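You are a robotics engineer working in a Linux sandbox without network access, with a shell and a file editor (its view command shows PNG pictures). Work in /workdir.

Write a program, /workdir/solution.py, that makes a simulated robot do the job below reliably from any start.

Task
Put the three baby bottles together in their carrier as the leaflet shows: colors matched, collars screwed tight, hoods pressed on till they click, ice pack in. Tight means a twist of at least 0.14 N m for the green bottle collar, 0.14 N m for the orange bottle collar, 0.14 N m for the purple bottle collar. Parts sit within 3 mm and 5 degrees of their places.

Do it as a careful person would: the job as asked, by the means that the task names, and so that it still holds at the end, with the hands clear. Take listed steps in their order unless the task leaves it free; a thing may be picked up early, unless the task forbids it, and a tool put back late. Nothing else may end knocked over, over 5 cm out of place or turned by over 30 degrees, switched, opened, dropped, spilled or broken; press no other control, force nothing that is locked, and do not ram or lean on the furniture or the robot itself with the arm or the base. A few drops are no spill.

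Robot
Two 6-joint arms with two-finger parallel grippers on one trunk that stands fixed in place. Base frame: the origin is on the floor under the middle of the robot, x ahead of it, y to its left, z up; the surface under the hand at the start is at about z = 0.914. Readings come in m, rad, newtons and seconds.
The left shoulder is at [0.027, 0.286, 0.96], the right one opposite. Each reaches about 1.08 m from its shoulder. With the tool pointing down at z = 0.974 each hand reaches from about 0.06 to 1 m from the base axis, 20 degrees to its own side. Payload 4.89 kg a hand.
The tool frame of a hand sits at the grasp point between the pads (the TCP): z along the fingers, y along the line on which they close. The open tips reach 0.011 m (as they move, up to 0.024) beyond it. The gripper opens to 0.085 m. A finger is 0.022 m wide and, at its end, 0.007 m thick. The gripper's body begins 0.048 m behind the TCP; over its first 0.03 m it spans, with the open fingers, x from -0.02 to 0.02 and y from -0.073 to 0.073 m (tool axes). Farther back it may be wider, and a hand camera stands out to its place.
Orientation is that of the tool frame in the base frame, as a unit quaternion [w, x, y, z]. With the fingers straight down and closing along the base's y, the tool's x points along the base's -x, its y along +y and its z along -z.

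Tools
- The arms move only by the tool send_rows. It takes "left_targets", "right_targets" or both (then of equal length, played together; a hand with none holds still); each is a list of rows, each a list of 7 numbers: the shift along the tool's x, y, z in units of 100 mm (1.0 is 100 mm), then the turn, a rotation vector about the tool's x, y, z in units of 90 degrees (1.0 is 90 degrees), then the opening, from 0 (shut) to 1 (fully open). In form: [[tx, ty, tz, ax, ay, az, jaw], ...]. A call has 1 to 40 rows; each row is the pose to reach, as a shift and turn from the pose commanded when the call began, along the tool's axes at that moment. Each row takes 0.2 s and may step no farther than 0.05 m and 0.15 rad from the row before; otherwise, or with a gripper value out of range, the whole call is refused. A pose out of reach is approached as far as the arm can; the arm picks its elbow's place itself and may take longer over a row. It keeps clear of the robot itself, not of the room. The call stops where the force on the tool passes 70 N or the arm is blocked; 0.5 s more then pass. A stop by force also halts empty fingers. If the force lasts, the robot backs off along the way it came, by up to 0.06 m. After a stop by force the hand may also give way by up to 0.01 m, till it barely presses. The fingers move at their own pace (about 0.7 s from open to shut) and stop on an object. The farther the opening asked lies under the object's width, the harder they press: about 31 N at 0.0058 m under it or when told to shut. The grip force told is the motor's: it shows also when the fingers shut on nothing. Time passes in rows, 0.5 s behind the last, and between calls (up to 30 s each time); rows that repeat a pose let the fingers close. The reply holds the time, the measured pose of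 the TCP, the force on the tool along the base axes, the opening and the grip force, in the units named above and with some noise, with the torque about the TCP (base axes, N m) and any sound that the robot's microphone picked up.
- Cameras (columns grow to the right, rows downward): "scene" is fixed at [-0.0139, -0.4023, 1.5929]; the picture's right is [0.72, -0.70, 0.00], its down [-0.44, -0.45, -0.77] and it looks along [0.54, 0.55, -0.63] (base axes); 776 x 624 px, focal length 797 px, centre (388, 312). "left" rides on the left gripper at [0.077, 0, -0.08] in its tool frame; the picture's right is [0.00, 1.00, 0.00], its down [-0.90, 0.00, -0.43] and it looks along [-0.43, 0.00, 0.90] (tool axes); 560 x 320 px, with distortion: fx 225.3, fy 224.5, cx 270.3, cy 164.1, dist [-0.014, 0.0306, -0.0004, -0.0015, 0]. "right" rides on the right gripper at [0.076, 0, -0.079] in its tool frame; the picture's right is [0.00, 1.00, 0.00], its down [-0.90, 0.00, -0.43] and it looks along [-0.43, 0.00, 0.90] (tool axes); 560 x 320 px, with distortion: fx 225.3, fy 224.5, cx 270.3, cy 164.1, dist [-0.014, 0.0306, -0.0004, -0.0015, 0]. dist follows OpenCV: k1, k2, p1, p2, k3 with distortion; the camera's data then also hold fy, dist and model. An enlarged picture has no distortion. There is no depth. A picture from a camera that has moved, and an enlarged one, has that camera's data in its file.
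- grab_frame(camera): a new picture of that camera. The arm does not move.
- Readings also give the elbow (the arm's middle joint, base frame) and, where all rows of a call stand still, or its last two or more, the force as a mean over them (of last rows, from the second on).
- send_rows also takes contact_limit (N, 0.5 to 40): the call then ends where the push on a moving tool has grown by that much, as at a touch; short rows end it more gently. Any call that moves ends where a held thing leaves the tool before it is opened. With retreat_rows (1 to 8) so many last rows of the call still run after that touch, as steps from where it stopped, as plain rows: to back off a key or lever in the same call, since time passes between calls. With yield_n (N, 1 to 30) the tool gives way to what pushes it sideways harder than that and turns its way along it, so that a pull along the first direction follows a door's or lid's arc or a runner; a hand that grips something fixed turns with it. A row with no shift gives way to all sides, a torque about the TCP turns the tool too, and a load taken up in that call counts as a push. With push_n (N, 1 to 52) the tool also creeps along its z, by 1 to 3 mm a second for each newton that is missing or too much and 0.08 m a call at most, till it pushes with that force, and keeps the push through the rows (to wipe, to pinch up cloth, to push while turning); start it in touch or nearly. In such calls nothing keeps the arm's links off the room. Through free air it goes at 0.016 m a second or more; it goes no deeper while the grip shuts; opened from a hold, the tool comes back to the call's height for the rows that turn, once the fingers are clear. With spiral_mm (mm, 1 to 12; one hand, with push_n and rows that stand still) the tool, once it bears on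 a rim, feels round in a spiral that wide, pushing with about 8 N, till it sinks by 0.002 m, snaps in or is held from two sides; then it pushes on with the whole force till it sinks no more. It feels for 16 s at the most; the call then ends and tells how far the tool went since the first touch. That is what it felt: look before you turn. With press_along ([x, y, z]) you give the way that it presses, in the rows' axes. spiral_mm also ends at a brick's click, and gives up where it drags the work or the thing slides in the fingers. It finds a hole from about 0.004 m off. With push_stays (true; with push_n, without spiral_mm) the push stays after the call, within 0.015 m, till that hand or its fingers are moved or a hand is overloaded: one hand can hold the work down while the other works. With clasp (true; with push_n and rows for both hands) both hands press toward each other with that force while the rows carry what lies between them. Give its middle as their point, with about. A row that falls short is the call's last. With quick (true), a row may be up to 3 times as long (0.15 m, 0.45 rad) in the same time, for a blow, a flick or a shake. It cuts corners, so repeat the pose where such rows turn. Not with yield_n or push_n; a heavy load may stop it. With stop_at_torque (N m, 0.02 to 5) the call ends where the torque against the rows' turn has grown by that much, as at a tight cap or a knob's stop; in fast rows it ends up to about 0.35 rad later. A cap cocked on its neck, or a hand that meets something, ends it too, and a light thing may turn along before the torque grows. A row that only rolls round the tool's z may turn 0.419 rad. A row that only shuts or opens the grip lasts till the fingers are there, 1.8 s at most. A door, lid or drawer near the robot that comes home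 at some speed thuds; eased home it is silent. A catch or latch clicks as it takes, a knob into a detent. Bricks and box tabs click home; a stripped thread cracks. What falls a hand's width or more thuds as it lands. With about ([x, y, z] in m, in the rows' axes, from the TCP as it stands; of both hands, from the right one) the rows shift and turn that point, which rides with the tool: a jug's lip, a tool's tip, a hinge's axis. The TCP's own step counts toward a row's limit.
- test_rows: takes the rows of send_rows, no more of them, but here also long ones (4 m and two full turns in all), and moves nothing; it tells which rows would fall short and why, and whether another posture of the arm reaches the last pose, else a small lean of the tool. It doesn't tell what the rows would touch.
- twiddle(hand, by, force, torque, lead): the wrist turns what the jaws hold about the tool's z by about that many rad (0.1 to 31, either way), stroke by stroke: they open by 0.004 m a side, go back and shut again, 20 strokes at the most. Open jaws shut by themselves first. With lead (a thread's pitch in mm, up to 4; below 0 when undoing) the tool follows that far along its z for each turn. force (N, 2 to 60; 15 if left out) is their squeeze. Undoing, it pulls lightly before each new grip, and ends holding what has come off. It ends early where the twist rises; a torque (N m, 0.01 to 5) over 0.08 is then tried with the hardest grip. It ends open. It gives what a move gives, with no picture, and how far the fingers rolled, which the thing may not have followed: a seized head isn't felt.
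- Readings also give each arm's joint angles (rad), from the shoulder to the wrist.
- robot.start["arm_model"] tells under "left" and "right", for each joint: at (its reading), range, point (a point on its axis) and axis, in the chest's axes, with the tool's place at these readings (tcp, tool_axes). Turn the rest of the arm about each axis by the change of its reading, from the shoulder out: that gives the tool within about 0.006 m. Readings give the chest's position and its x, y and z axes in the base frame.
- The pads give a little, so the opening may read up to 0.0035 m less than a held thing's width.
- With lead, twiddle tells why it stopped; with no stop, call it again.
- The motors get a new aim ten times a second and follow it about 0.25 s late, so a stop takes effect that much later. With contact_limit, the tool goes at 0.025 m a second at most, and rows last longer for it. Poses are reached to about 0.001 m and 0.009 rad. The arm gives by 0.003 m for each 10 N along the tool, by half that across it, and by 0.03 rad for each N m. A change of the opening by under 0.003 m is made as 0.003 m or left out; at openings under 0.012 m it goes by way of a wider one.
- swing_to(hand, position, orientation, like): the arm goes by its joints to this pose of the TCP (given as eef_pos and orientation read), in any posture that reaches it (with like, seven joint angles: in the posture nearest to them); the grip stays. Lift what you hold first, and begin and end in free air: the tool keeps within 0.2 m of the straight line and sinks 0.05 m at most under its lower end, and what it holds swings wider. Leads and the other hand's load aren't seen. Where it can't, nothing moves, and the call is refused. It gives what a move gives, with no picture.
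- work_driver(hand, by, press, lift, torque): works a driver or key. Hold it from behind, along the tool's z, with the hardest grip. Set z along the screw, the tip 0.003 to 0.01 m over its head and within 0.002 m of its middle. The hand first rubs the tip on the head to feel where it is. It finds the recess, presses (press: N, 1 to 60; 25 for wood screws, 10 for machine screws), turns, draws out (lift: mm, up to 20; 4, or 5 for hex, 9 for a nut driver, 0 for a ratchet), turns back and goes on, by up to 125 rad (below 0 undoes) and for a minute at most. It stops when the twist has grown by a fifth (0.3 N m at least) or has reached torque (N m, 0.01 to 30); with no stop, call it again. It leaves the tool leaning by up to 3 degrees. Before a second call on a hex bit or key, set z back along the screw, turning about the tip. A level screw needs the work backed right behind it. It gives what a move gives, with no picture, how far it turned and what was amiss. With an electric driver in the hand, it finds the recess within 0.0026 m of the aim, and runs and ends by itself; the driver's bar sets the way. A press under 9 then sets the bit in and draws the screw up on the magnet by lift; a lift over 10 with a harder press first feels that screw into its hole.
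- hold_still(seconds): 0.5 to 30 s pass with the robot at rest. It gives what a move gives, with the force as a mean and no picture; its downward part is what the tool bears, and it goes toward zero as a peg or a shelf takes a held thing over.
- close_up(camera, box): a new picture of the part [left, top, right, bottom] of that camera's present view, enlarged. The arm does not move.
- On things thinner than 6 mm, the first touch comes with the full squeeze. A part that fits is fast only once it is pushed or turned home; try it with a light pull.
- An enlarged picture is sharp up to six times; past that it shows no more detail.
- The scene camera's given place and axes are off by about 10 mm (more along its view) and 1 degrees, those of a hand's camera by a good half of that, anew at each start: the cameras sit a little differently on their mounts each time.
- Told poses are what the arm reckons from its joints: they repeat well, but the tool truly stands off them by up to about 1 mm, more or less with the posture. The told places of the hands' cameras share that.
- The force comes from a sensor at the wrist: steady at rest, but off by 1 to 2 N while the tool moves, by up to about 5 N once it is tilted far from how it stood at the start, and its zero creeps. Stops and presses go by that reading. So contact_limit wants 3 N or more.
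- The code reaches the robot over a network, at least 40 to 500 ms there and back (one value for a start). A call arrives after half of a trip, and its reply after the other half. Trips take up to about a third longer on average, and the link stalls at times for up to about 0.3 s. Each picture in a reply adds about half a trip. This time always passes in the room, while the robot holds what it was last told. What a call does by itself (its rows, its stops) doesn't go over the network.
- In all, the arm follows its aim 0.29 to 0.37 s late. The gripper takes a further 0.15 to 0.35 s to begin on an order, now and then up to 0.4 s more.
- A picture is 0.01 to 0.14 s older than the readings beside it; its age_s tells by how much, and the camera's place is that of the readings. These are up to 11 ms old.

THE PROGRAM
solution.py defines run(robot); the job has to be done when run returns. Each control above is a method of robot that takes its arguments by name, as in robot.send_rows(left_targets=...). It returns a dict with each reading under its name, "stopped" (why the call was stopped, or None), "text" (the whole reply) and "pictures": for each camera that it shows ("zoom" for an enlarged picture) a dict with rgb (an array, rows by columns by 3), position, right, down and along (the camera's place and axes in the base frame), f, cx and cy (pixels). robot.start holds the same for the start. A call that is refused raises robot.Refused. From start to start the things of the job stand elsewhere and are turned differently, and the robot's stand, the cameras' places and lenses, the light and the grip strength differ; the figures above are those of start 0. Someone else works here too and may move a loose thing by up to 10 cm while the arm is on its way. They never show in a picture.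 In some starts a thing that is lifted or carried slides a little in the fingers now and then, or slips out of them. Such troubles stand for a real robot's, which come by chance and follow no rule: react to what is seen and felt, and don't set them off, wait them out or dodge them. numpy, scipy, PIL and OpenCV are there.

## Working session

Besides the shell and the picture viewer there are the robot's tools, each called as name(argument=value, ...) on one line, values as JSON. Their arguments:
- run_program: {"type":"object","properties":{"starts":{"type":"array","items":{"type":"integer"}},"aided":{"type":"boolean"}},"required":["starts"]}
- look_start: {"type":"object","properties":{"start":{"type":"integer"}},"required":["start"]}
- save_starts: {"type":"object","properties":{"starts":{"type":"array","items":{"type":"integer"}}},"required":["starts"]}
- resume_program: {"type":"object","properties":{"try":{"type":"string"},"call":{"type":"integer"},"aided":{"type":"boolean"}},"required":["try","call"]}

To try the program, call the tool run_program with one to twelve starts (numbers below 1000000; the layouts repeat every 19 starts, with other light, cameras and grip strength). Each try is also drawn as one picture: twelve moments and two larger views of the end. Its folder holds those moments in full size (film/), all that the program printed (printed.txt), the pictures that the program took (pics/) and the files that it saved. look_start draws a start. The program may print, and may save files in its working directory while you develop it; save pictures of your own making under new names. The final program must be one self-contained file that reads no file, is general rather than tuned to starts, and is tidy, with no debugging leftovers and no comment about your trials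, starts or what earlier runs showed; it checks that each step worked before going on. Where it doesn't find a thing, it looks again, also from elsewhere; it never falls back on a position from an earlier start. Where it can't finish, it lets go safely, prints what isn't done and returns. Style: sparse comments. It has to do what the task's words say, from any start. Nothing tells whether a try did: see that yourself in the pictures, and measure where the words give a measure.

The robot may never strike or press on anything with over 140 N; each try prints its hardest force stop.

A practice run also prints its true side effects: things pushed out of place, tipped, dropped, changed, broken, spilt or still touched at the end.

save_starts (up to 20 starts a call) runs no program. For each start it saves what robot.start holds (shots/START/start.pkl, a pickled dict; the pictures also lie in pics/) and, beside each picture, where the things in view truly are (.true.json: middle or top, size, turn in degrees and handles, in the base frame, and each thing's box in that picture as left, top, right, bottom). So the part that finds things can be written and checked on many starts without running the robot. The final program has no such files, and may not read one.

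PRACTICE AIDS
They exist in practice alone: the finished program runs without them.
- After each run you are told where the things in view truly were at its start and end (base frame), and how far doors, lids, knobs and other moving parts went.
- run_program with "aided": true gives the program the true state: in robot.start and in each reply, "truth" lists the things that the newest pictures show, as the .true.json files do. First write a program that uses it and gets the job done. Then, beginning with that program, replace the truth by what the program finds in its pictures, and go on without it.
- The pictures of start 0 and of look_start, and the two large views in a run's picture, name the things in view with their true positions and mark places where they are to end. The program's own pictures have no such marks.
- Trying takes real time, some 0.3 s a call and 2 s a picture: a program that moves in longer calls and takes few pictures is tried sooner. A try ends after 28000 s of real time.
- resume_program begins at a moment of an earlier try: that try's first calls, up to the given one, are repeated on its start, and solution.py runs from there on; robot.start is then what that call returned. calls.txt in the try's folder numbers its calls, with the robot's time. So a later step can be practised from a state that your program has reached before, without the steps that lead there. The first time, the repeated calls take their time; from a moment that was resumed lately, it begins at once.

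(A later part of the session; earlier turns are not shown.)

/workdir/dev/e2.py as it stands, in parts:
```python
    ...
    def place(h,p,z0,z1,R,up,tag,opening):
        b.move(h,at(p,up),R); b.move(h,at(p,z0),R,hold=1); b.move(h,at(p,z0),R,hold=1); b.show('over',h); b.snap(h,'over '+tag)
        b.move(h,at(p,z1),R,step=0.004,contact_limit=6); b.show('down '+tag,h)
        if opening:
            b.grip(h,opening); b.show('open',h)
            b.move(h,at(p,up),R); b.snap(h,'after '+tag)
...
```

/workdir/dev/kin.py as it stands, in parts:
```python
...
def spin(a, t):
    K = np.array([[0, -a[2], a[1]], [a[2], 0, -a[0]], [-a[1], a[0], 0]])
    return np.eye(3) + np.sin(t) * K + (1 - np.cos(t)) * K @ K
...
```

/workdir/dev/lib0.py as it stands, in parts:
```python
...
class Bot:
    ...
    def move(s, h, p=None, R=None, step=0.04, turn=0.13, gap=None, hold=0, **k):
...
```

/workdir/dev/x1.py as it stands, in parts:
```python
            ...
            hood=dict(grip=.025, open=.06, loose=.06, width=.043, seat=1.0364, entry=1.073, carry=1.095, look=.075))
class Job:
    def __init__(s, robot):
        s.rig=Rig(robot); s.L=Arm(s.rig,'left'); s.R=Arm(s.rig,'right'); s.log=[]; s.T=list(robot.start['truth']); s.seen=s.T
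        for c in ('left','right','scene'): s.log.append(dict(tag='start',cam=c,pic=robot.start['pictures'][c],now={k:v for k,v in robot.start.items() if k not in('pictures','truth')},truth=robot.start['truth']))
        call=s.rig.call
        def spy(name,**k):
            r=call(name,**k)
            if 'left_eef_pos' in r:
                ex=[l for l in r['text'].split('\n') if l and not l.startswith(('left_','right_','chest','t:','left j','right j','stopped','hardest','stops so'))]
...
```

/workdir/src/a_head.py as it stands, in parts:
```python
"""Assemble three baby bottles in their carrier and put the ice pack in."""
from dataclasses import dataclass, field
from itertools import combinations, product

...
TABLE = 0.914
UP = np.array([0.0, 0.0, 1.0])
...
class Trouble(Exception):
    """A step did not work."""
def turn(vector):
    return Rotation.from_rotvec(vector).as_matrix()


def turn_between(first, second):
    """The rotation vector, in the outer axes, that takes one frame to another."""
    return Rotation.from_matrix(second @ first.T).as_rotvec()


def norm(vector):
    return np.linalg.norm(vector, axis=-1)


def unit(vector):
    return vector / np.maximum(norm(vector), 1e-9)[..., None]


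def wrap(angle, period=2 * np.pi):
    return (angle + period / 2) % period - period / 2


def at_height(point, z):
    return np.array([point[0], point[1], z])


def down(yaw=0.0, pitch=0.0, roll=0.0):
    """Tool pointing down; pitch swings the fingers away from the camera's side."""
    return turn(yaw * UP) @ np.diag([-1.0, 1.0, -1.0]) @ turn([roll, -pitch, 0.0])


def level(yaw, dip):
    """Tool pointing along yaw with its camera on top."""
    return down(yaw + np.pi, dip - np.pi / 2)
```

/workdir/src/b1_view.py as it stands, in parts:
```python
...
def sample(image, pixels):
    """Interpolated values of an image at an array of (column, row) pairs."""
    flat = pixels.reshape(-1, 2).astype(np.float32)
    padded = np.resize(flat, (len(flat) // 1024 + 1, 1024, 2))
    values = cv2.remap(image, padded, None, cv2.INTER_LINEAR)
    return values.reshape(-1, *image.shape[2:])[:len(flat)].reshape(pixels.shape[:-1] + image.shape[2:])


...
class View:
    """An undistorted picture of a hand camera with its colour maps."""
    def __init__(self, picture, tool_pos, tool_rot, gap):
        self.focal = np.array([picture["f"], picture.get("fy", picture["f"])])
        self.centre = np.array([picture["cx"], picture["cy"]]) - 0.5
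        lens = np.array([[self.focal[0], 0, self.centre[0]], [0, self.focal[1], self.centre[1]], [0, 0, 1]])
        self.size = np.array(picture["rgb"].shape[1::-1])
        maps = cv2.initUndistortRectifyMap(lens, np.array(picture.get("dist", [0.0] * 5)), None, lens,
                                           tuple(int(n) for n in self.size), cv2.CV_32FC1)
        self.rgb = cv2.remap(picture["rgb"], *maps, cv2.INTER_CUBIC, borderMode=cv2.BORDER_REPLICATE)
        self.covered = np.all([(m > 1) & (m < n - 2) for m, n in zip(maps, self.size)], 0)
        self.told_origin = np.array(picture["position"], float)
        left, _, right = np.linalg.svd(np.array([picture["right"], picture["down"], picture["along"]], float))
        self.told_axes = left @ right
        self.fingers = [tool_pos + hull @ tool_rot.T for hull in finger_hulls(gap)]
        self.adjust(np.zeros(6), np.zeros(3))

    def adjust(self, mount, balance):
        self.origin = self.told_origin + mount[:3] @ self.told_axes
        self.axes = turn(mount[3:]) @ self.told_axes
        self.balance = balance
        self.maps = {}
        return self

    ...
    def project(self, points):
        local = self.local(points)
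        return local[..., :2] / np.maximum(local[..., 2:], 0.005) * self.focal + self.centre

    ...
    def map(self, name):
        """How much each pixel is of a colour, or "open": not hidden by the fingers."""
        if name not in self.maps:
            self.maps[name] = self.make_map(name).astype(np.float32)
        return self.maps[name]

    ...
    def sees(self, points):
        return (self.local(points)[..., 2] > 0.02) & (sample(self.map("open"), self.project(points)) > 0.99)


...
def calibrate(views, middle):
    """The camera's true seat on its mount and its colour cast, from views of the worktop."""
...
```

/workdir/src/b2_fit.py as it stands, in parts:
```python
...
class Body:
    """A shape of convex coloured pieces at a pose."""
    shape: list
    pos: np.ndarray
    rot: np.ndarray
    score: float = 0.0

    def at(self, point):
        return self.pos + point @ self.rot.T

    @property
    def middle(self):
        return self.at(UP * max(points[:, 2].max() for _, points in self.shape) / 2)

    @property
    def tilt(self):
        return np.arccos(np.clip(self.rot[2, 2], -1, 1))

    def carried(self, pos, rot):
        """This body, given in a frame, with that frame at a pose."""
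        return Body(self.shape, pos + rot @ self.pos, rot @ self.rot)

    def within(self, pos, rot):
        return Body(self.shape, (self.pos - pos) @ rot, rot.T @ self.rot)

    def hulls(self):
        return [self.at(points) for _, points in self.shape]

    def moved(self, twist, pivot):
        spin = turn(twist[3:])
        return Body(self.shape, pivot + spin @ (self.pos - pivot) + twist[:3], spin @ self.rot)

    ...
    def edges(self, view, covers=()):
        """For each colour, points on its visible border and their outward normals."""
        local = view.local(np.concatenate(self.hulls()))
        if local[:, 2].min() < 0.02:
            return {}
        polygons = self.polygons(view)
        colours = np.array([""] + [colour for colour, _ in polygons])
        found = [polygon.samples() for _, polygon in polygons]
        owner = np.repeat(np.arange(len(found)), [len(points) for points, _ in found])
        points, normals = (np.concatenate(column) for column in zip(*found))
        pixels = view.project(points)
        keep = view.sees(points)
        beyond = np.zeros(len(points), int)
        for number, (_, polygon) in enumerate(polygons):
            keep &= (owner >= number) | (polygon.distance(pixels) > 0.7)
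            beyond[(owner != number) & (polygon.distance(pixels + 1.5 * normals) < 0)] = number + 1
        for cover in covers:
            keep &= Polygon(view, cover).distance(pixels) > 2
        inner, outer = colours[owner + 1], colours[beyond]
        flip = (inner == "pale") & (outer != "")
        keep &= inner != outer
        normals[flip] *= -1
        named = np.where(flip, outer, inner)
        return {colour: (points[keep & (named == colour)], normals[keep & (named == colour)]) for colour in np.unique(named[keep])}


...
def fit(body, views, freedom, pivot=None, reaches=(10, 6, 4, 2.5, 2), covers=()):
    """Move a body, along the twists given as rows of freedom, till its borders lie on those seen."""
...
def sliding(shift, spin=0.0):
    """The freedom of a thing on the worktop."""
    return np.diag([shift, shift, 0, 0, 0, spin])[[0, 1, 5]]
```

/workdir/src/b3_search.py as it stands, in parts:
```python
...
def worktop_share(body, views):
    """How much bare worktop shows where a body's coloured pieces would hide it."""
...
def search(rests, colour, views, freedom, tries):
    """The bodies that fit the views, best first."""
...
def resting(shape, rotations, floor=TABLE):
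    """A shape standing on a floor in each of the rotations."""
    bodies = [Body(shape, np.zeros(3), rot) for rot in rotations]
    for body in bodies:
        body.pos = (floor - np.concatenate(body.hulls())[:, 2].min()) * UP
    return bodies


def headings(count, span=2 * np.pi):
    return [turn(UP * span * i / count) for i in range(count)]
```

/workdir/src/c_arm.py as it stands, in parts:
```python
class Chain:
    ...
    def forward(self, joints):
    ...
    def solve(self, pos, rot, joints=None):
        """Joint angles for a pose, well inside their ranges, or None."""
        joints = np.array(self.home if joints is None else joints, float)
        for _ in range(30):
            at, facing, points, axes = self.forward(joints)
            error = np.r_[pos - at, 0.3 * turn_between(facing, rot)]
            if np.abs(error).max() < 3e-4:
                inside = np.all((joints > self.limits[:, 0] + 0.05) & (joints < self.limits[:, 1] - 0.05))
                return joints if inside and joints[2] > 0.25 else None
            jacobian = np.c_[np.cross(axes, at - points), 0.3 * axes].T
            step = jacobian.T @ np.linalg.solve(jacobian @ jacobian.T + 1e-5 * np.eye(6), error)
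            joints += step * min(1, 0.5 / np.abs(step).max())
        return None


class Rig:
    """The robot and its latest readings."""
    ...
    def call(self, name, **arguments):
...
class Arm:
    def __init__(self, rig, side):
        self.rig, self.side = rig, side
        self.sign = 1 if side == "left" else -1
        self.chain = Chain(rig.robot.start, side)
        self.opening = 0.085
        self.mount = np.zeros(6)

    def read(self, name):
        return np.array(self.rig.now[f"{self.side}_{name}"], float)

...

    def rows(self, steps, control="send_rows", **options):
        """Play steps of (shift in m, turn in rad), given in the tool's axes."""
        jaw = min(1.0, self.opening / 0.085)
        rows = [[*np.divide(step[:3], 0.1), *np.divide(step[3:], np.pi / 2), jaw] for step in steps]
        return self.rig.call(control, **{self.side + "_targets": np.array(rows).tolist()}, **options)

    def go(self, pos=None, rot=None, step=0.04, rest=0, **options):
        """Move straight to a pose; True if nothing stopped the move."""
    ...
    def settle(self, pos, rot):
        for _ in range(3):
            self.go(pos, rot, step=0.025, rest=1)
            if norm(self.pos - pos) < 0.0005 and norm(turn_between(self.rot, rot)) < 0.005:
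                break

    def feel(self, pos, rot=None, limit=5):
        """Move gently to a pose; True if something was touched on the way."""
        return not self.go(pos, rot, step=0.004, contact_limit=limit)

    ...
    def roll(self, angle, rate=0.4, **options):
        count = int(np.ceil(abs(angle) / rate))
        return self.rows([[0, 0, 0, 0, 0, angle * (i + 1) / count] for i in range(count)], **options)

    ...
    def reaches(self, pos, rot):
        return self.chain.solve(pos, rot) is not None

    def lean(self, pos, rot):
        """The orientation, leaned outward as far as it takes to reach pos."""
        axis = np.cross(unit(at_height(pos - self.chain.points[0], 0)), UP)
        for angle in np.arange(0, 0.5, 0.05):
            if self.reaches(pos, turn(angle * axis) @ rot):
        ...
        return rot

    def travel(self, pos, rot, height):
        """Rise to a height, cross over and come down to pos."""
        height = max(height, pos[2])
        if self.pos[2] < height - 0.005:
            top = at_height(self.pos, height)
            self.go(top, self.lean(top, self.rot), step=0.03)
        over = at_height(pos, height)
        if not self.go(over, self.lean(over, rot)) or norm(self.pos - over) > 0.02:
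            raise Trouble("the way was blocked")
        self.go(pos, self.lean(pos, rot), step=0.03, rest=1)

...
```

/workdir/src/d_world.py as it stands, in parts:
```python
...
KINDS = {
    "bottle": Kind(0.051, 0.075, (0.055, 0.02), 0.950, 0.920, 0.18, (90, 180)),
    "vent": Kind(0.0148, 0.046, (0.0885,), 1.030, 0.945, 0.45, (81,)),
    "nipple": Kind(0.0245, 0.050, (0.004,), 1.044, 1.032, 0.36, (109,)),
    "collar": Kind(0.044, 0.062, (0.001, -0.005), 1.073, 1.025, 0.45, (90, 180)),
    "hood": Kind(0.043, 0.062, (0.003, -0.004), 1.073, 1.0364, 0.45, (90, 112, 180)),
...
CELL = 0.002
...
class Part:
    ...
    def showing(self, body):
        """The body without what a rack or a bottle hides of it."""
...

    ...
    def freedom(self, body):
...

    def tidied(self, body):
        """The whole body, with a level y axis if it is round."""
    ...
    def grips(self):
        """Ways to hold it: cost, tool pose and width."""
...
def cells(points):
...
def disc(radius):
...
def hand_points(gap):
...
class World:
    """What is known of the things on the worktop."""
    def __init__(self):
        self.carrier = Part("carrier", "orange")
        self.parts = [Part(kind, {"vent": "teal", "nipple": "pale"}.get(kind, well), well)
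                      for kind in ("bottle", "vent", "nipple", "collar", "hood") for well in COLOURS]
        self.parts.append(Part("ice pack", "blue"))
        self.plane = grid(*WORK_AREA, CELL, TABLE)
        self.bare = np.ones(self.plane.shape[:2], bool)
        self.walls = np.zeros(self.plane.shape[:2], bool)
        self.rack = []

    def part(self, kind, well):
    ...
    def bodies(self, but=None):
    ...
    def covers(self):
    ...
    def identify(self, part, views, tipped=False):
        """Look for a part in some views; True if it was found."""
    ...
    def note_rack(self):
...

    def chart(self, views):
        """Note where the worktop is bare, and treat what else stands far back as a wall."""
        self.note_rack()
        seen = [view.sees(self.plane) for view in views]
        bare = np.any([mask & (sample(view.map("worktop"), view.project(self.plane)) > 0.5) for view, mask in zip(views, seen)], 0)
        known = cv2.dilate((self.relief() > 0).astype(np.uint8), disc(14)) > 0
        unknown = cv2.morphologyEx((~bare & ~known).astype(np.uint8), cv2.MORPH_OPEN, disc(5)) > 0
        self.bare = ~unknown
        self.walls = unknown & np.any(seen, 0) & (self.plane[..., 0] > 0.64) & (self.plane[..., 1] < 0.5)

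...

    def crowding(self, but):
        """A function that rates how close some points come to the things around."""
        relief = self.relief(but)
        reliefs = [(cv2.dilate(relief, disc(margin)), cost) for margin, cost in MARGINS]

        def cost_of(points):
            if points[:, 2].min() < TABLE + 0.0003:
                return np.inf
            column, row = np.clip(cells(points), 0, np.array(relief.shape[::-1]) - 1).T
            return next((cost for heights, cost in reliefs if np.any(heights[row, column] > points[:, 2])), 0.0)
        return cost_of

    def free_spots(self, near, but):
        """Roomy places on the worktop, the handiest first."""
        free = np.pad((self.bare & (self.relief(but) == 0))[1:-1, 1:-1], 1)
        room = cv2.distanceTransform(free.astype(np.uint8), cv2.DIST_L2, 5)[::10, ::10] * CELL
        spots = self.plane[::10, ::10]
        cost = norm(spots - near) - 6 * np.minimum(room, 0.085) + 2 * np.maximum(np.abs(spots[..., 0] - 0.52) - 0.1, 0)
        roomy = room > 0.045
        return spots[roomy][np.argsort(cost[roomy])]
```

View /workdir/view/m.png

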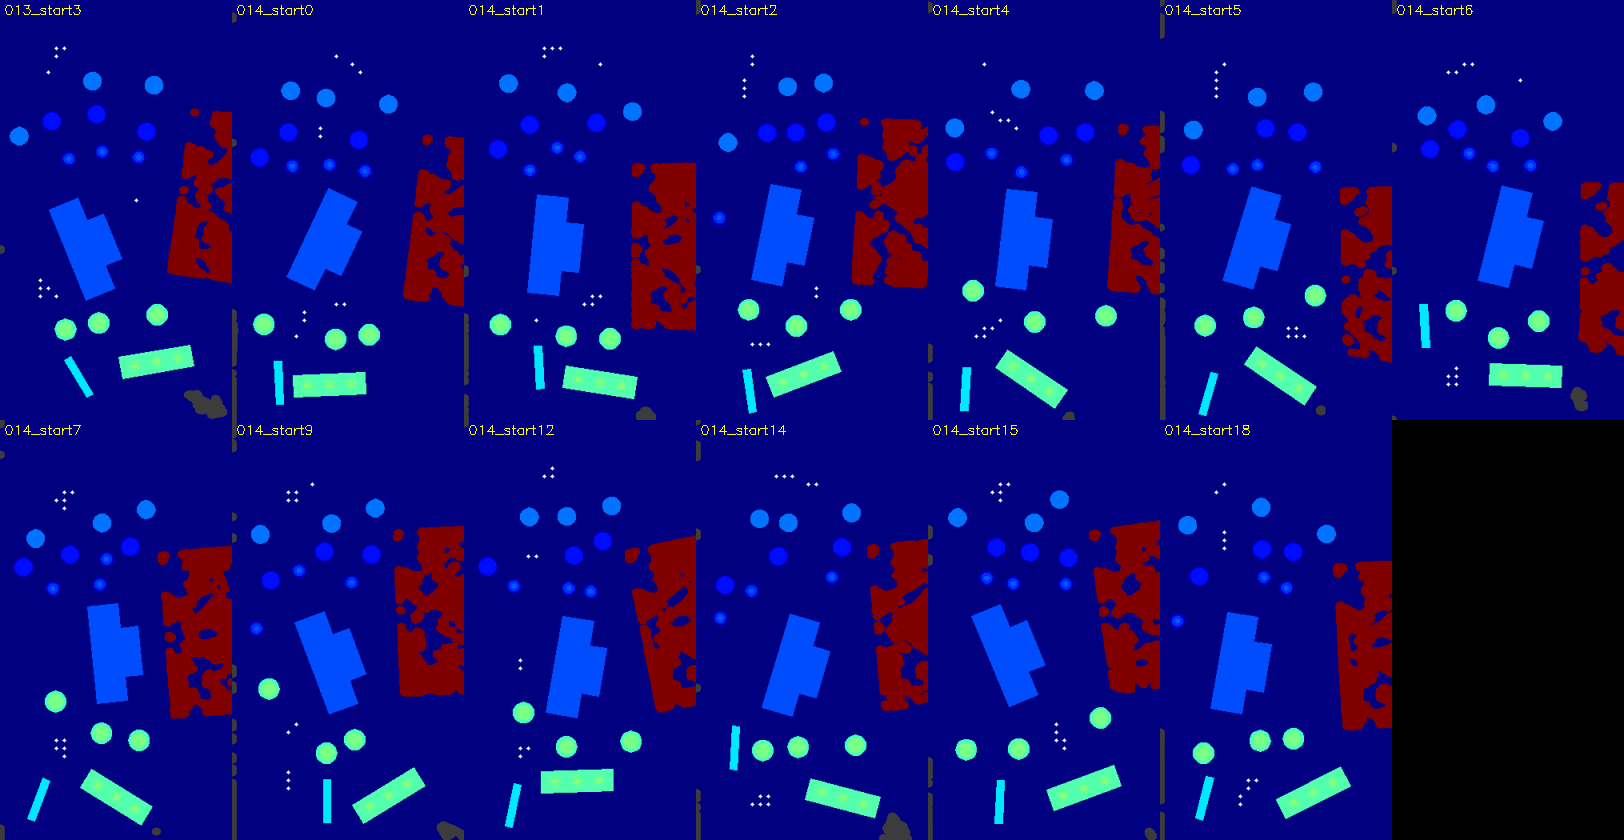

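```bash
cd /workdir; python - <<'E'
s=open('/workdir/src/d_world.py').read()
s=s.replace('''        self.bare = np.ones(self.plane.shape[:2], bool)
        self.walls = np.zeros(self.plane.shape[:2], bool)
        self.rack = []
''','''        self.rack, self.leaflet = [], []
''')
a=s.index("    def chart(self"); b=s.index("    def crowding")
s=s[:a]+'''    def note_leaflet(self, views):
        """The largest patch of the worktop that is hidden in all views counts as a wall."""
        seen = [view.sees(self.plane) for view in views]
        bare = [mask & (sample(view.map("worktop"), view.project(self.plane)) > 0.5) for view, mask in zip(views, seen)]
        known = cv2.dilate(self.relief(), disc(14)) > 0
        hidden = cv2.morphologyEx((np.any(seen, 0) & ~np.any(bare, 0) & ~known).astype(np.uint8), cv2.MORPH_OPEN, disc(3))
        count, labels, stats, _ = cv2.connectedComponentsWithStats(cv2.morphologyEx(hidden, cv2.MORPH_CLOSE, disc(5)))
        if count > 1:
            self.leaflet = [self.plane[labels == 1 + np.argmax(stats[1:, cv2.CC_STAT_AREA])] + 0.24 * UP]

    def relief(self, but=None):
        """How high things stand over each cell of the worktop."""
        heights = np.zeros(self.plane.shape[:2], np.float32)
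        hulls = [hull for _, body in self.bodies(but) for hull in body.hulls()] + self.rack + self.leaflet
        for hull in sorted(hulls, key=lambda hull: hull[:, 2].max()):
            cv2.fillConvexPoly(heights, cv2.convexHull(cells(hull)), float(hull[:, 2].max()))
        return heights

'''+s[b:]
a=s.index("    def free_spots")
s=s[:a]+'''    def free_spots(self, near, but):
        """Roomy places on the worktop, the handiest first."""
        room = cv2.distanceTransform((self.relief(but) == 0).astype(np.uint8), cv2.DIST_L2, 5)[::15, ::15] * CELL
        spots = self.plane[::15, ::15]
        cost = norm(spots - near) - 6 * np.minimum(room, 0.085)
        roomy = (room > 0.045) & np.all(np.abs(spots - [0.52, 0.1, TABLE]) < [0.135, 0.41, 1], -1)
        return spots[roomy][np.argsort(cost[roomy])]


'''
open('/workdir/src/d_world.py','w').write(s)

s=open('/workdir/src/c_arm.py').read()
s=s.replace('''        self.mount = np.zeros(6)
''','''        self.camera = np.zeros(6), np.zeros(3)
        self.part = self.held = None
''')
s=s.replace('''                inside = np.all(''','''                joints[5] = wrap(joints[5])
                inside = np.all(''')
s=s.replace('''    def rows(self''','''    @property
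    def load(self):
        """The held body where it is now."""
        return self.held.carried(self.pos, self.rot)

    def view(self, picture):
        view = View(picture, self.pos, self.rot, self.gap).adjust(*self.camera)
        view.covers = [] if self.held is None else self.load.hulls()
        return view

    def look(self):
        return self.view(self.rig.call("grab_frame", camera=self.side)["pictures"][self.side])

    def rows(self''')
s=s.replace('''    def rows(self, steps, control="send_rows", **options):''','''    def rows(self, steps, **options):''').replace("self.rig.call(control, **","self.rig.call(\"send_rows\", **")
a=s.index("    def travel(")
s=s[:a]+'''    def move(self, pos, rot, step=0.04, rest=0):
        if not self.go(pos, self.lean(pos, rot), step, rest) or norm(self.pos - pos) > 0.02:
            raise Trouble(self.rig.now["stopped"] or "the hand fell short")

    def rise(self, height):
        if self.pos[2] < height - 0.005:
            self.move(at_height(self.pos, height), self.rot, step=0.025)

    def travel(self, pos, rot, height):
        """Rise to a height, cross over, turning the way that the joints allow, and come down to pos."""
        height = max(height, pos[2])
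        self.rise(height)
        start, over = self.pos, at_height(pos, height)
        first, last = self.joints, self.chain.solve(over, self.lean(over, rot))
        if last is not None and np.abs(last - first).max() > 1.8:
            for share in (0.25, 0.5, 0.75):
                self.move(start + share * (over - start), self.chain.forward(first + share * (last - first))[1])
        self.move(over, rot, rest=int(height == pos[2]))
        if height > pos[2]:
            self.move(pos, rot, step=0.025, rest=1)

    def park(self):
        spot = np.array([0.36, 0.43 if self.side == "left" else -0.3, 1.25])
        if norm(self.pos - spot) > 0.02:
            self.rise(1.14)
            self.travel(spot, down(), 0) if self.pos[2] < 1.3 else self.move(spot, down())


'''
s=s.replace("            self.travel(spot, down(), 0) if self.pos[2] < 1.3 else self.move(spot, down())\n","            self.travel(spot, down(), spot[2])\n").replace("            self.rise(1.14)\n","")
open('/workdir/src/c_arm.py','w').write(s)

s=open('/workdir/src/b1_view.py').read()
s=s.replace('''        self.adjust(np.zeros(6), np.zeros(3))

''','''        self.covers = []
        self.adjust(np.zeros(6), np.zeros(3))

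''',1)
open('/workdir/src/b1_view.py','w').write(s)
s=open('/workdir/src/b2_fit.py').read()
s=s.replace("for cover in covers:","for cover in [*covers, *view.covers]:")
open('/workdir/src/b2_fit.py','w').write(s)
E
cat > src/e_job.py <<'E'
CLEAR = 1.125  # an empty hand passes over everything at this height
TWIST = 0.19
ZONES = {"left": np.array([0.49, 0.38, 0]), "right": np.array([0.49, -0.06, 0])}
# Place, yaw, pitch and roll of the views that are taken round a spot.
SURVEY = (((0, 0, 1.24), 0, 0, 0), ((0.02, 0.03, 1.2), 1.4, 0, 0), ((-0.04, -0.09, 1.18), 0.2, 0, -0.35),
          ((0.02, -0.02, 1.21), -1.4, 0, 0), ((-0.04, 0.06, 1.19), -0.2, -0.15, 0.35))


def yaw_of(rot):
    return np.arctan2(-rot[0, 1], rot[1, 1])


class Job:
    def __init__(self, robot):
        self.rig = Rig(robot)
        self.left, self.right = Arm(self.rig, "left"), Arm(self.rig, "right")
        self.world = World()
        self.undone = {}

    def use(self, arm):
        (self.right if arm is self.left else self.left).park()
        return arm

    def arm_for(self, point):
        return self.use(self.left if point[1] > 0.18 else self.right)

    # Looking

    def look_round(self, arm, spot):
        views = []
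        spot = at_height(np.clip(spot, [0.42, -0.3, 0], [0.6, 0.5, 0]), 0)
        for place, *angles in SURVEY:
            arm.travel(spot + place, down(*angles), place[2])
            views.append(arm.look())
        return views

    def survey(self):
        pictures = self.rig.robot.start["pictures"]
        first = {arm: arm.view(pictures[arm.side]) for arm in (self.right, self.left)}
        views = []
        for arm, view in first.items():
            own = [view] + self.look_round(self.use(arm), ZONES[arm.side])
            arm.camera = calibrate(own, ZONES[arm.side] + [0.03, -0.04 * (arm is self.left), 0])
            views += [view.adjust(*arm.camera) for view in own]
        world = self.world
        for part in [world.carrier] + world.parts[::-1]:
            world.identify(part, views)
        world.note_rack()
        world.note_leaflet(views)
        if world.carrier.lost:
            self.seek(world.carrier)

    def seek(self, part, arm=None):
        """Look round where a part was last, then all over the worktop."""
        part.lost = True
        spots = [np.array([0.5, y, 0]) for y in (0.18, 0.42, -0.06, -0.26)]
        if part.body is not None:
            spots = [part.body.middle] + sorted(spots, key=lambda spot: norm(spot - part.body.pos))
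        for spot in spots:
            if arm is None or arm.sign * spot[1] > -0.2:
                if self.world.identify(part, self.look_round(arm or self.arm_for(spot), spot), tipped=True):
                    return
        raise Trouble(f"the {part} was not found")

    def follow(self, part, views):
        """Measure a loose part anew; how far it is from where it was thought to be, or None if it is gone."""
        body = part.showing(part.body)
        seen = fit(body, views, part.freedom(body), body.middle)
        if seen.score > part.spec.trust and worktop_share(seen, views) < 0.3:
            part.body = part.tidied(seen)
            return norm(seen.middle - body.middle) + 0.03 * norm(turn_between(body.rot, seen.rot))
        glare = part.colour == "pale" and worktop_share(body, views) < 0.2
        return 0.0 if glare else None

    def follow_carrier(self, arm, view):
        """Measure the carrier anew; False if it was not where it had been."""
        carrier, before = self.world.carrier, self.world.carrier.body
        seen = fit(before, [view], sliding(0.01, 0.1), covers=self.world.covers())
        if seen.score < carrier.spec.trust:
            self.seek(carrier, arm)
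            return False
        carrier.body = seen
        return norm(seen.pos - before.pos) < 0.008

    def target(self, part, view):
        """Where a part belongs; what goes on a bottle follows that bottle."""
        seat = self.world.seat(part)
        if part.kind not in ("bottle", "ice pack"):
            bottle = fit(self.world.seat(self.world.part("bottle", part.well)), [view], sliding(0.001), reaches=(3, 2, 2))
            seat.pos = at_height(bottle.pos, seat.pos[2])
        return seat

    def measure_hold(self, arm, view):
        """Find out how the part sits in the fingers."""
        self.check_hold(arm)
        body, (across, closing, _) = arm.load, arm.rot.T
        covers, view.covers = view.covers, []
        steady = np.pad([0.002 * unit(np.cross(closing, body.rot[:, 2])), 0.002 * closing], ((0, 0), (0, 3)))
        free = np.r_[np.pad([0.01 * across, 0.002 * closing, 0.01 * arm.rot[:, 2]], ((0, 0), (0, 3))), [np.r_[0, 0, 0, 0.2 * closing]]]
        best = fit(body, [view], steady, reaches=(4, 3, 2))
        best.score += 0.08
        for drop, swing in product((0, 0.007, 0.014, 0.021), (0, -0.2, 0.2)):
            slid = fit(body.moved(np.r_[-drop * UP, swing * closing], arm.pos), [view], free, arm.pos, reaches=(8, 5, 3, 2))
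            moved = norm(slid.pos - body.pos) > 0.0035 or norm(turn_between(body.rot, slid.rot)) > 0.06
            if moved and slid.score > max(best.score, 0.3):
                best = slid
        arm.held = best.within(arm.pos, arm.rot)
        view.covers = best.hulls() if covers else []

    # Handling

    def check_hold(self, arm):
        if arm.read("grasp_force") < 3 or arm.gap < arm.opening + 0.0015:
            raise Trouble(f"the {arm.part} is not in the hand")

    def choose(self, arm, options, gap, but, crowded=False):
        """The cheapest of some (cost, pos, rot, ...) that the arm reaches with room for the hand."""
        crowding, points = self.world.crowding(but), hand_points(gap)
        best, least = None, 20
        for cost, pos, rot, *rest in sorted(options, key=lambda option: option[0]):
            if cost >= least:
                break
            cost += 0 if crowded else crowding(pos + points @ rot.T)
            if cost < least and arm.reaches(pos, rot) and arm.reaches(pos + 0.012 * UP, rot):
                best, least = (pos, rot, *rest), cost
        return best

    def plan_grip(self, arm, part):
        options = []
        own = np.concatenate(part.body.hulls())
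        for cost, pos, rot, width in part.grips():
            local = (own - pos) @ rot
            if not np.any((local[:, 2] < -0.046) & (np.abs(local[:, 0]) < 0.03)):
                options.append((cost + 0.4 * abs(yaw_of(rot)), pos, rot, width))
        if not options:
            return None
        opening = max(part.spec.opening, min(options[0][3] + 0.015, 0.085))
        grip = self.choose(arm, options, opening, part)
        return grip and (*grip, opening)

    def take(self, part):
        """Grip a part, looking at it from above and again between the fingers."""
        for _ in range(6):
            if part.lost:
                self.seek(part)
            arms = (self.left, self.right) if part.body.pos[1] > 0.18 else (self.right, self.left)
            arm, grip = next(((arm, grip) for arm in arms if (grip := self.plan_grip(arm, part))), (None, None))
            if arm is None:
                raise Trouble(f"there is no room to grip the {part}")
            pos, rot, width, arm.opening = grip
            self.use(arm)
            planned = part.body.middle
            arm.travel(pos + 0.07 * UP, rot, CLEAR)
            above = arm.look()
            shift = self.follow(part, [above])
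            part.lost = shift is None
            if part.lost or shift > 0.012:
                continue
            pos = pos + at_height(part.body.middle - planned, 0)
            arm.settle(pos + 0.04 * UP, arm.lean(pos + 0.04 * UP, rot))
            touched = arm.feel(pos, rot) and arm.pos[2] > pos[2] + 0.002
            shift = self.follow(part, [arm.look()])
            if touched or shift is None or shift > 0.004:
                part.lost = touched or shift is None
                continue
            arm.grip(width - 0.006)
            if arm.read("grasp_force") > 3 and abs(arm.gap - width) < 0.0035:
                arm.part, arm.held = part, part.body.within(arm.pos, arm.rot)
                part.lost = True
                return arm
            arm.grip(grip[3])
            part.lost = True
        raise Trouble(f"the {part} could not be gripped")

    def carry_height(self, arm):
        tallest = max([1.03] + [hull[:, 2].max() for hull in self.world.covers()])
        return max(CLEAR, tallest + 0.03 + arm.pos[2] - np.concatenate(arm.load.hulls())[:, 2].min())

    def pose_for(self, arm, body):
        """The tool pose that puts the held part at the pose of a body."""
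        rot = body.rot @ arm.held.rot.T
        return body.pos - rot @ arm.held.pos, rot

    def lower(self, arm, pos, rot):
        """Lower the held part till it bears; how far above pos that was."""
        if not arm.reaches(arm.pos, rot):
            arm.feel(pos + 0.012 * UP, arm.lean(pos + 0.012 * UP, rot))
        arm.feel(pos - 0.008 * UP, rot)
        self.check_hold(arm)
        return arm.pos[2] - pos[2]

    def release(self, arm):
        if arm.held is not None:
            arm.part.body = arm.load
        arm.part = arm.held = None
        arm.grip(arm.opening + 0.018)

    def set_down(self, arm):
        """Put the held part on the worktop, as nearly upright as the grip allows."""
        part, load = arm.part, arm.load
        closing = arm.rot[:, 1]
        goals = [(0, turn_to_stand(part, load, closing))]
        if part.kind != "ice pack":
            slants = {"bottle": (0, 0.1)}.get(part.kind, (0, 0.15, 0.3))
            goals = [(3 * abs(tilt), turn(tilt * closing) @ goals[0][1]) for slant in slants for tilt in (slant, -slant)]
            goals += [(6, turn(sign * np.radians(part.spec.tilts[0]) * closing) @ goals[0][1]) for sign in (1, -1)]
        options = []
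        for number, spot in enumerate(self.world.free_spots(load.middle, part)[:8]):
            for (cost, rot), heading in product(goals[2 * (part.kind == "vent") * len(slants):] if part.kind == "vent" else goals, headings(12)):
                body = resting(part.shape, [heading @ rot])[0]
                body.pos = body.pos + at_height(spot - body.middle, 0)
                pos, facing = self.pose_for(arm, body)
                if facing[2, 2] < -0.2:
                    outward = facing[:, 2] @ unit(at_height(pos - arm.chain.points[0], 0))
                    options.append((cost + 0.1 * number + 0.15 * abs(yaw_of(facing)) - outward, pos, facing, body))
        choice = self.choose(arm, options, arm.opening + 0.018, part)
        if choice is None:
            raise Trouble(f"there is no room to put the {part} down")
        pos, rot, body = choice
        arm.travel(pos + 0.07 * UP, rot, self.carry_height(arm) + 0.04)
        self.measure_hold(arm, arm.look())
        pos, rot = self.pose_for(arm, body)
        arm.move(pos + 0.025 * UP, rot, step=0.02)
        self.lower(arm, pos, rot)
        self.release(arm)
        arm.move(arm.pos + 0.07 * UP, rot, step=0.015, rest=1)

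    def plan_seat(self, arm, seat):
        part = arm.part
        options = []
        for heading in headings(2 if part.kind == "ice pack" else 24):
            for flip in (np.eye(3), turn([np.pi, 0, 0]))[:1 + (part.kind == "ice pack")]:
                body = Body(seat.shape, seat.pos, seat.rot @ heading @ flip)
                body.pos = body.pos + seat.middle - body.middle
                pos, rot = self.pose_for(arm, body)
                if rot[2, 2] < -0.2:
                    options.append((0.5 * abs(wrap(yaw_of(rot) - yaw_of(seat.rot) - np.pi / 2)), pos, rot, body))
        choice = self.choose(arm, options, arm.opening + 0.018, part, crowded=part.kind == "ice pack")
        if choice is None:
            raise Trouble(f"the hand cannot bring the {part} to its place")
        return choice[2].within(seat.pos, seat.rot)

    def insert(self, arm):
        """Bring the held part over its place, line it up by eye and lower it in."""
        part, spec = arm.part, arm.part.spec
        seat = self.world.seat(part)
        way = self.plan_seat(arm, seat)
        lifts = [self.carry_height(arm) - self.pose_for(arm, way.carried(seat.pos, seat.rot))[0][2], spec.entry + 0.01 - spec.seat]
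        for _ in range(4):
            for lift in lifts:
                pos, rot = self.pose_for(arm, way.carried(seat.pos, seat.rot))
                far = norm((pos - arm.pos)[:2]) > 0.02
                arm.travel(pos + lift * UP, rot, self.carry_height(arm) if far else 0)
                view = arm.look()
                self.measure_hold(arm, view)
                steady = self.follow_carrier(arm, view)
                seat = self.target(part, view) if steady else self.world.seat(part)
            if not steady:
                continue
            pos, rot = self.pose_for(arm, way.carried(seat.pos, seat.rot))
            over = pos + (spec.entry + 0.004 - spec.seat) * UP
            arm.settle(over, arm.lean(over, rot))
            short = self.lower(arm, pos, rot)
            if short > 0.004 and rot[2, 2] < -0.95:
                arm.rows(np.zeros((3, 6)), push_n=8, spiral_mm=4)
                short = self.lower(arm, at_height(arm.pos, pos[2]), arm.rot)
            if abs(short) < 0.004:
                self.release(arm)
                return
            arm.rise(over[2] + 0.006)
        raise Trouble(f"the {part} did not go into its place")

    def confirm(self, arm, part):
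        """Draw back and see that the part has stayed in its place."""
        arm.feel(arm.pos + 0.015 * UP) if part.kind == "ice pack" else None
        arm.rise(max(1.11, arm.pos[2] + 0.05))
        arm.rows(np.zeros((1, 6)))
        view = arm.look()
        self.follow_carrier(arm, view)
        seat = self.target(part, view)
        seen = fit(part.showing(seat), [view], sliding(0.003), reaches=(5, 3, 2))
        if part.kind == "nipple":
            part.placed = sample(view.map("teal"), view.project(seat.at(np.outer([0.001, 0.011], UP)))).max() < 0.5
        else:
            part.placed = seen.score > 0.7 * part.spec.trust and norm(seen.pos - seat.pos) < 0.003
        if not part.placed:
            raise Trouble(f"the {part} did not stay in its place")

    def install(self, part):
        """Bring a part to its place, starting over if it gets away."""
        for _ in range(7):
            try:
                arm = self.take(part)
                upright = part.body.tilt < 0.35 or (part.kind == "ice pack" and part.body.tilt > 2.8)
                arm.rise(self.carry_height(arm))
                arm.rows(np.zeros((1, 6)))
                self.measure_hold(arm, arm.look())
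                if upright or part.kind == "vent":
                    self.insert(arm)
                    self.confirm(arm, part)
                    return
                self.set_down(arm)
            except Trouble as trouble:
                print(f"{part}: {trouble}")
                self.let_go()
        raise Trouble("it could not be put in its place")

    def let_go(self):
        """Put down whatever is still held, and note where a fallen part was last."""
        for arm in (self.left, self.right):
            if arm.held is not None:
                try:
                    self.rig.call("hold_still", seconds=1.5)
                    self.check_hold(arm)
                    self.set_down(arm)
                except Trouble:
                    self.release(arm)

    # Collars and hoods

    def run_down(self, collar):
        """Spin a collar down its thread till it bears."""
        arm = self.right
        self.use(arm)
        facing = down(yaw_of(self.world.carrier.body.rot) + np.pi / 2)
        axis = self.over_bottle(arm, collar, facing)
        arm.move(at_height(axis, 1.046), facing, step=0.02)
        for stroke in range(5):
            arm.roll(-2.5 - arm.joints[5])
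            arm.settle(at_height(axis, 1.046), arm.rot)
            idle = arm.read("wrist_torque")[2]
            arm.grip(0.038)
            gripped = arm.gap > 0.0405
            arm.roll(5, rate=0.35, push_n=9)
            bears = arm.read("wrist_torque")[2] - idle > 0.055
            arm.grip(0.058)
            arm.go(at_height(axis, 1.046))
            if not gripped or (bears and stroke > 1):
                break
        arm.roll(-arm.joints[5])
        arm.rise(1.11)
        if not (gripped and bears):
            raise Trouble("it did not run down its thread")

    def over_bottle(self, arm, part, facing):
        """Hover over a part's bottle and return where its axis is."""
        arm.opening = 0.06
        for _ in range(3):
            arm.travel(at_height(self.world.seat(part).pos, 1.11), facing, 1.11)
            view = arm.look()
            if self.follow_carrier(arm, view):
                return self.target(part, view).pos
        raise Trouble("the carrier keeps moving")

    def hold_bottle(self, well):
        """Take a bottle in the left hand, from the front, so that it cannot spin."""
        arm, bottle = self.left, self.world.part("bottle", well)
        options = []
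        for skew in (0, 0.1, -0.1):
            rot = level(yaw_of(self.world.carrier.body.rot) + np.pi / 2 + skew, 0.1)
            low = at_height(self.world.seat(bottle).pos, 0.98) - 0.008 * rot[:, 2]
            lower = arm.chain.solve(low, rot, [0.4, 0, 2.2, 0.6, -2, 0])
            upper = None if lower is None else arm.chain.solve(low + 0.16 * UP, rot, lower)
            if upper is not None:
                options.append((min(abs(np.sin(lower[4])), abs(np.sin(upper[4])), 0.6) - 0.3 * abs(skew), low, rot, upper))
        if not options:
            raise Trouble("its bottle cannot be held")
        _, low, rot, joints = max(options, key=lambda option: option[0])
        arm.opening = 0.064
        if arm.joints[4] > 0:
            self.use(arm).travel(SWING_SPOT, down(), SWING_SPOT[2])
            arm.swing(low + 0.21 * UP, rot, joints)
        if not (arm.go(low + 0.16 * UP, rot) and arm.go(low + 0.07 * UP, rot, step=0.02)) or arm.feel(low, rot, limit=8):
            raise Trouble("the hand did not get round its bottle")
        arm.grip(0)
        if abs(arm.gap - bottle.spec.width) > 0.004:
            raise Trouble("its bottle was not caught")

    def leave_bottle(self):
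        if self.left.pos[2] < 1.13:
            self.left.grip(0.064)
            self.left.go(at_height(self.left.pos, 1.14), step=0.02)

    def stand_down(self):
        arm = self.left
        if arm.joints[4] < 0:
            self.leave_bottle()
            arm.go(at_height(arm.pos, 1.19))
            arm.swing(SWING_SPOT, down(), arm.chain.home)

    def tighten(self, collar):
        arm = self.right
        facing = down(yaw_of(self.world.carrier.body.rot) + np.pi / 2 + 1.3)
        try:
            self.hold_bottle(collar.well)
            grip = at_height(self.over_bottle(arm, collar, facing), 1.043)
            arm.move(grip + 0.025 * UP, facing, step=0.02)
            arm.feel(grip, facing)
            self.twist(arm)
        finally:
            if arm.pos[2] < 1.1:
                arm.grip(0.06)
            arm.travel(np.array([0.45, -0.14, 1.15]), down(0.6), 1.15)
            self.leave_bottle()

    def twist(self, arm):
        """Turn the collar in small steps till the wrist feels the twist that is wanted."""
        for _ in range(3):
            idle = np.mean([arm.rows(np.zeros((2, 6)))["right_wrist_torque"][2] for _ in range(2)])
            arm.grip(0)
            twists = [0.0]
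            for _ in range(24):
                arm.roll(0.04 if twists[-1] < 0.13 else 0.02)
                twists.append(arm.read("wrist_torque")[2] - idle)
                if np.mean(twists[-2:]) > TWIST or twists[-1] > TWIST + 0.03:
                    return
                if len(twists) > 8 and max(twists) < 0.06:
                    break
            arm.grip(0.06)
            arm.roll(-0.03 * len(twists))
            if max(twists) < 0.06:
                self.rig.call("twiddle", hand=arm.side, by=13, force=15, torque=0.08, lead=3)
        raise Trouble("it did not come tight")

    def press(self, hood):
        """Push a hood down with the shut fingers till it clicks."""
        arm = self.use(self.right)
        facing = down(yaw_of(self.world.carrier.body.rot) + np.pi / 2)
        top = at_height(self.world.seat(hood).pos, 1.099)
        arm.travel(top + 0.02 * UP, facing, top[2] + 0.02)
        arm.grip(0)
        arm.feel(top, arm.lean(top + 0.01 * UP, facing), limit=4)
        clicked = any(re.search("snap|click", arm.rows(np.zeros((8, 6)), push_n=force)["text"]) for force in (20, 35, 50))
        arm.rise(CLEAR)
        if not clicked:
            raise Trouble("it did not click")

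    # The whole job

    def attempt(self, part, *steps):
        """Do some steps on a part, unless its bottle has already been given up."""
        if any(other.well == part.well for other in self.undone):
            self.undone.setdefault(part, "an earlier step failed")
            return
        try:
            for step in steps:
                step(part)
        except Trouble as trouble:
            self.undone[part] = trouble

    def assemble(self):
        self.survey()
        parts = {kind: [part for part in self.world.parts if part.kind == kind] for kind in KINDS}
        for part in parts["bottle"] + parts["vent"] + parts["nipple"]:
            self.attempt(part, self.install)
        for part in parts["collar"]:
            self.attempt(part, self.install, self.run_down)
        for part in parts["collar"]:
            self.attempt(part, self.tighten)
        self.stand_down()
        for part in parts["hood"]:
            self.attempt(part, self.install, self.press)
        self.attempt(parts["ice pack"][0], self.install)

    def finish(self):
        self.let_go()
        self.stand_down()
        self.left.park()
        self.right.park()


def run(robot):
    job = Job(robot)
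    for stage in (job.assemble, job.finish):
        try:
            stage()
        except Trouble as trouble:
            print(f"Stopped: {trouble}")
    for part in job.world.parts:
        if part in job.undone or not part.placed:
            print(f"Not done: {part} ({job.undone.get(part, 'not reached')})")
E
python - <<'E'
s=open('/workdir/src/e_job.py').read()
s=s.replace('''TWIST = 0.19
''','''TWIST = 0.19
SWING_SPOT = np.array([0.42, 0.3, 1.25])
''')
s=s.replace('''class Job:''','''def turn_to_stand(part, load, closing):
    """The held part's orientation after a turn about the closing line that stands it up."""
    axis = load.rot[:, 0 if part.kind == "ice pack" and abs(closing @ load.rot[:, 2]) > 0.7 else 2]
    if part.kind == "ice pack":
        axis = axis * np.sign(axis @ -load.rot[:, 1] if False else axis[2])
    return Rotation.align_vectors([UP, unit(at_height(closing, 0))], [axis, closing], [np.inf, 1])[0].as_matrix() @ load.rot


class Job:''')
open('/workdir/src/e_job.py','w').write(s)
s=open('/workdir/src/a_head.py').read()
s=s.replace("from dataclasses import dataclass, field\n","import re\nfrom dataclasses import dataclass\n")
open('/workdir/src/a_head.py','w').write(s)
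E
```

```text
(no output)
```

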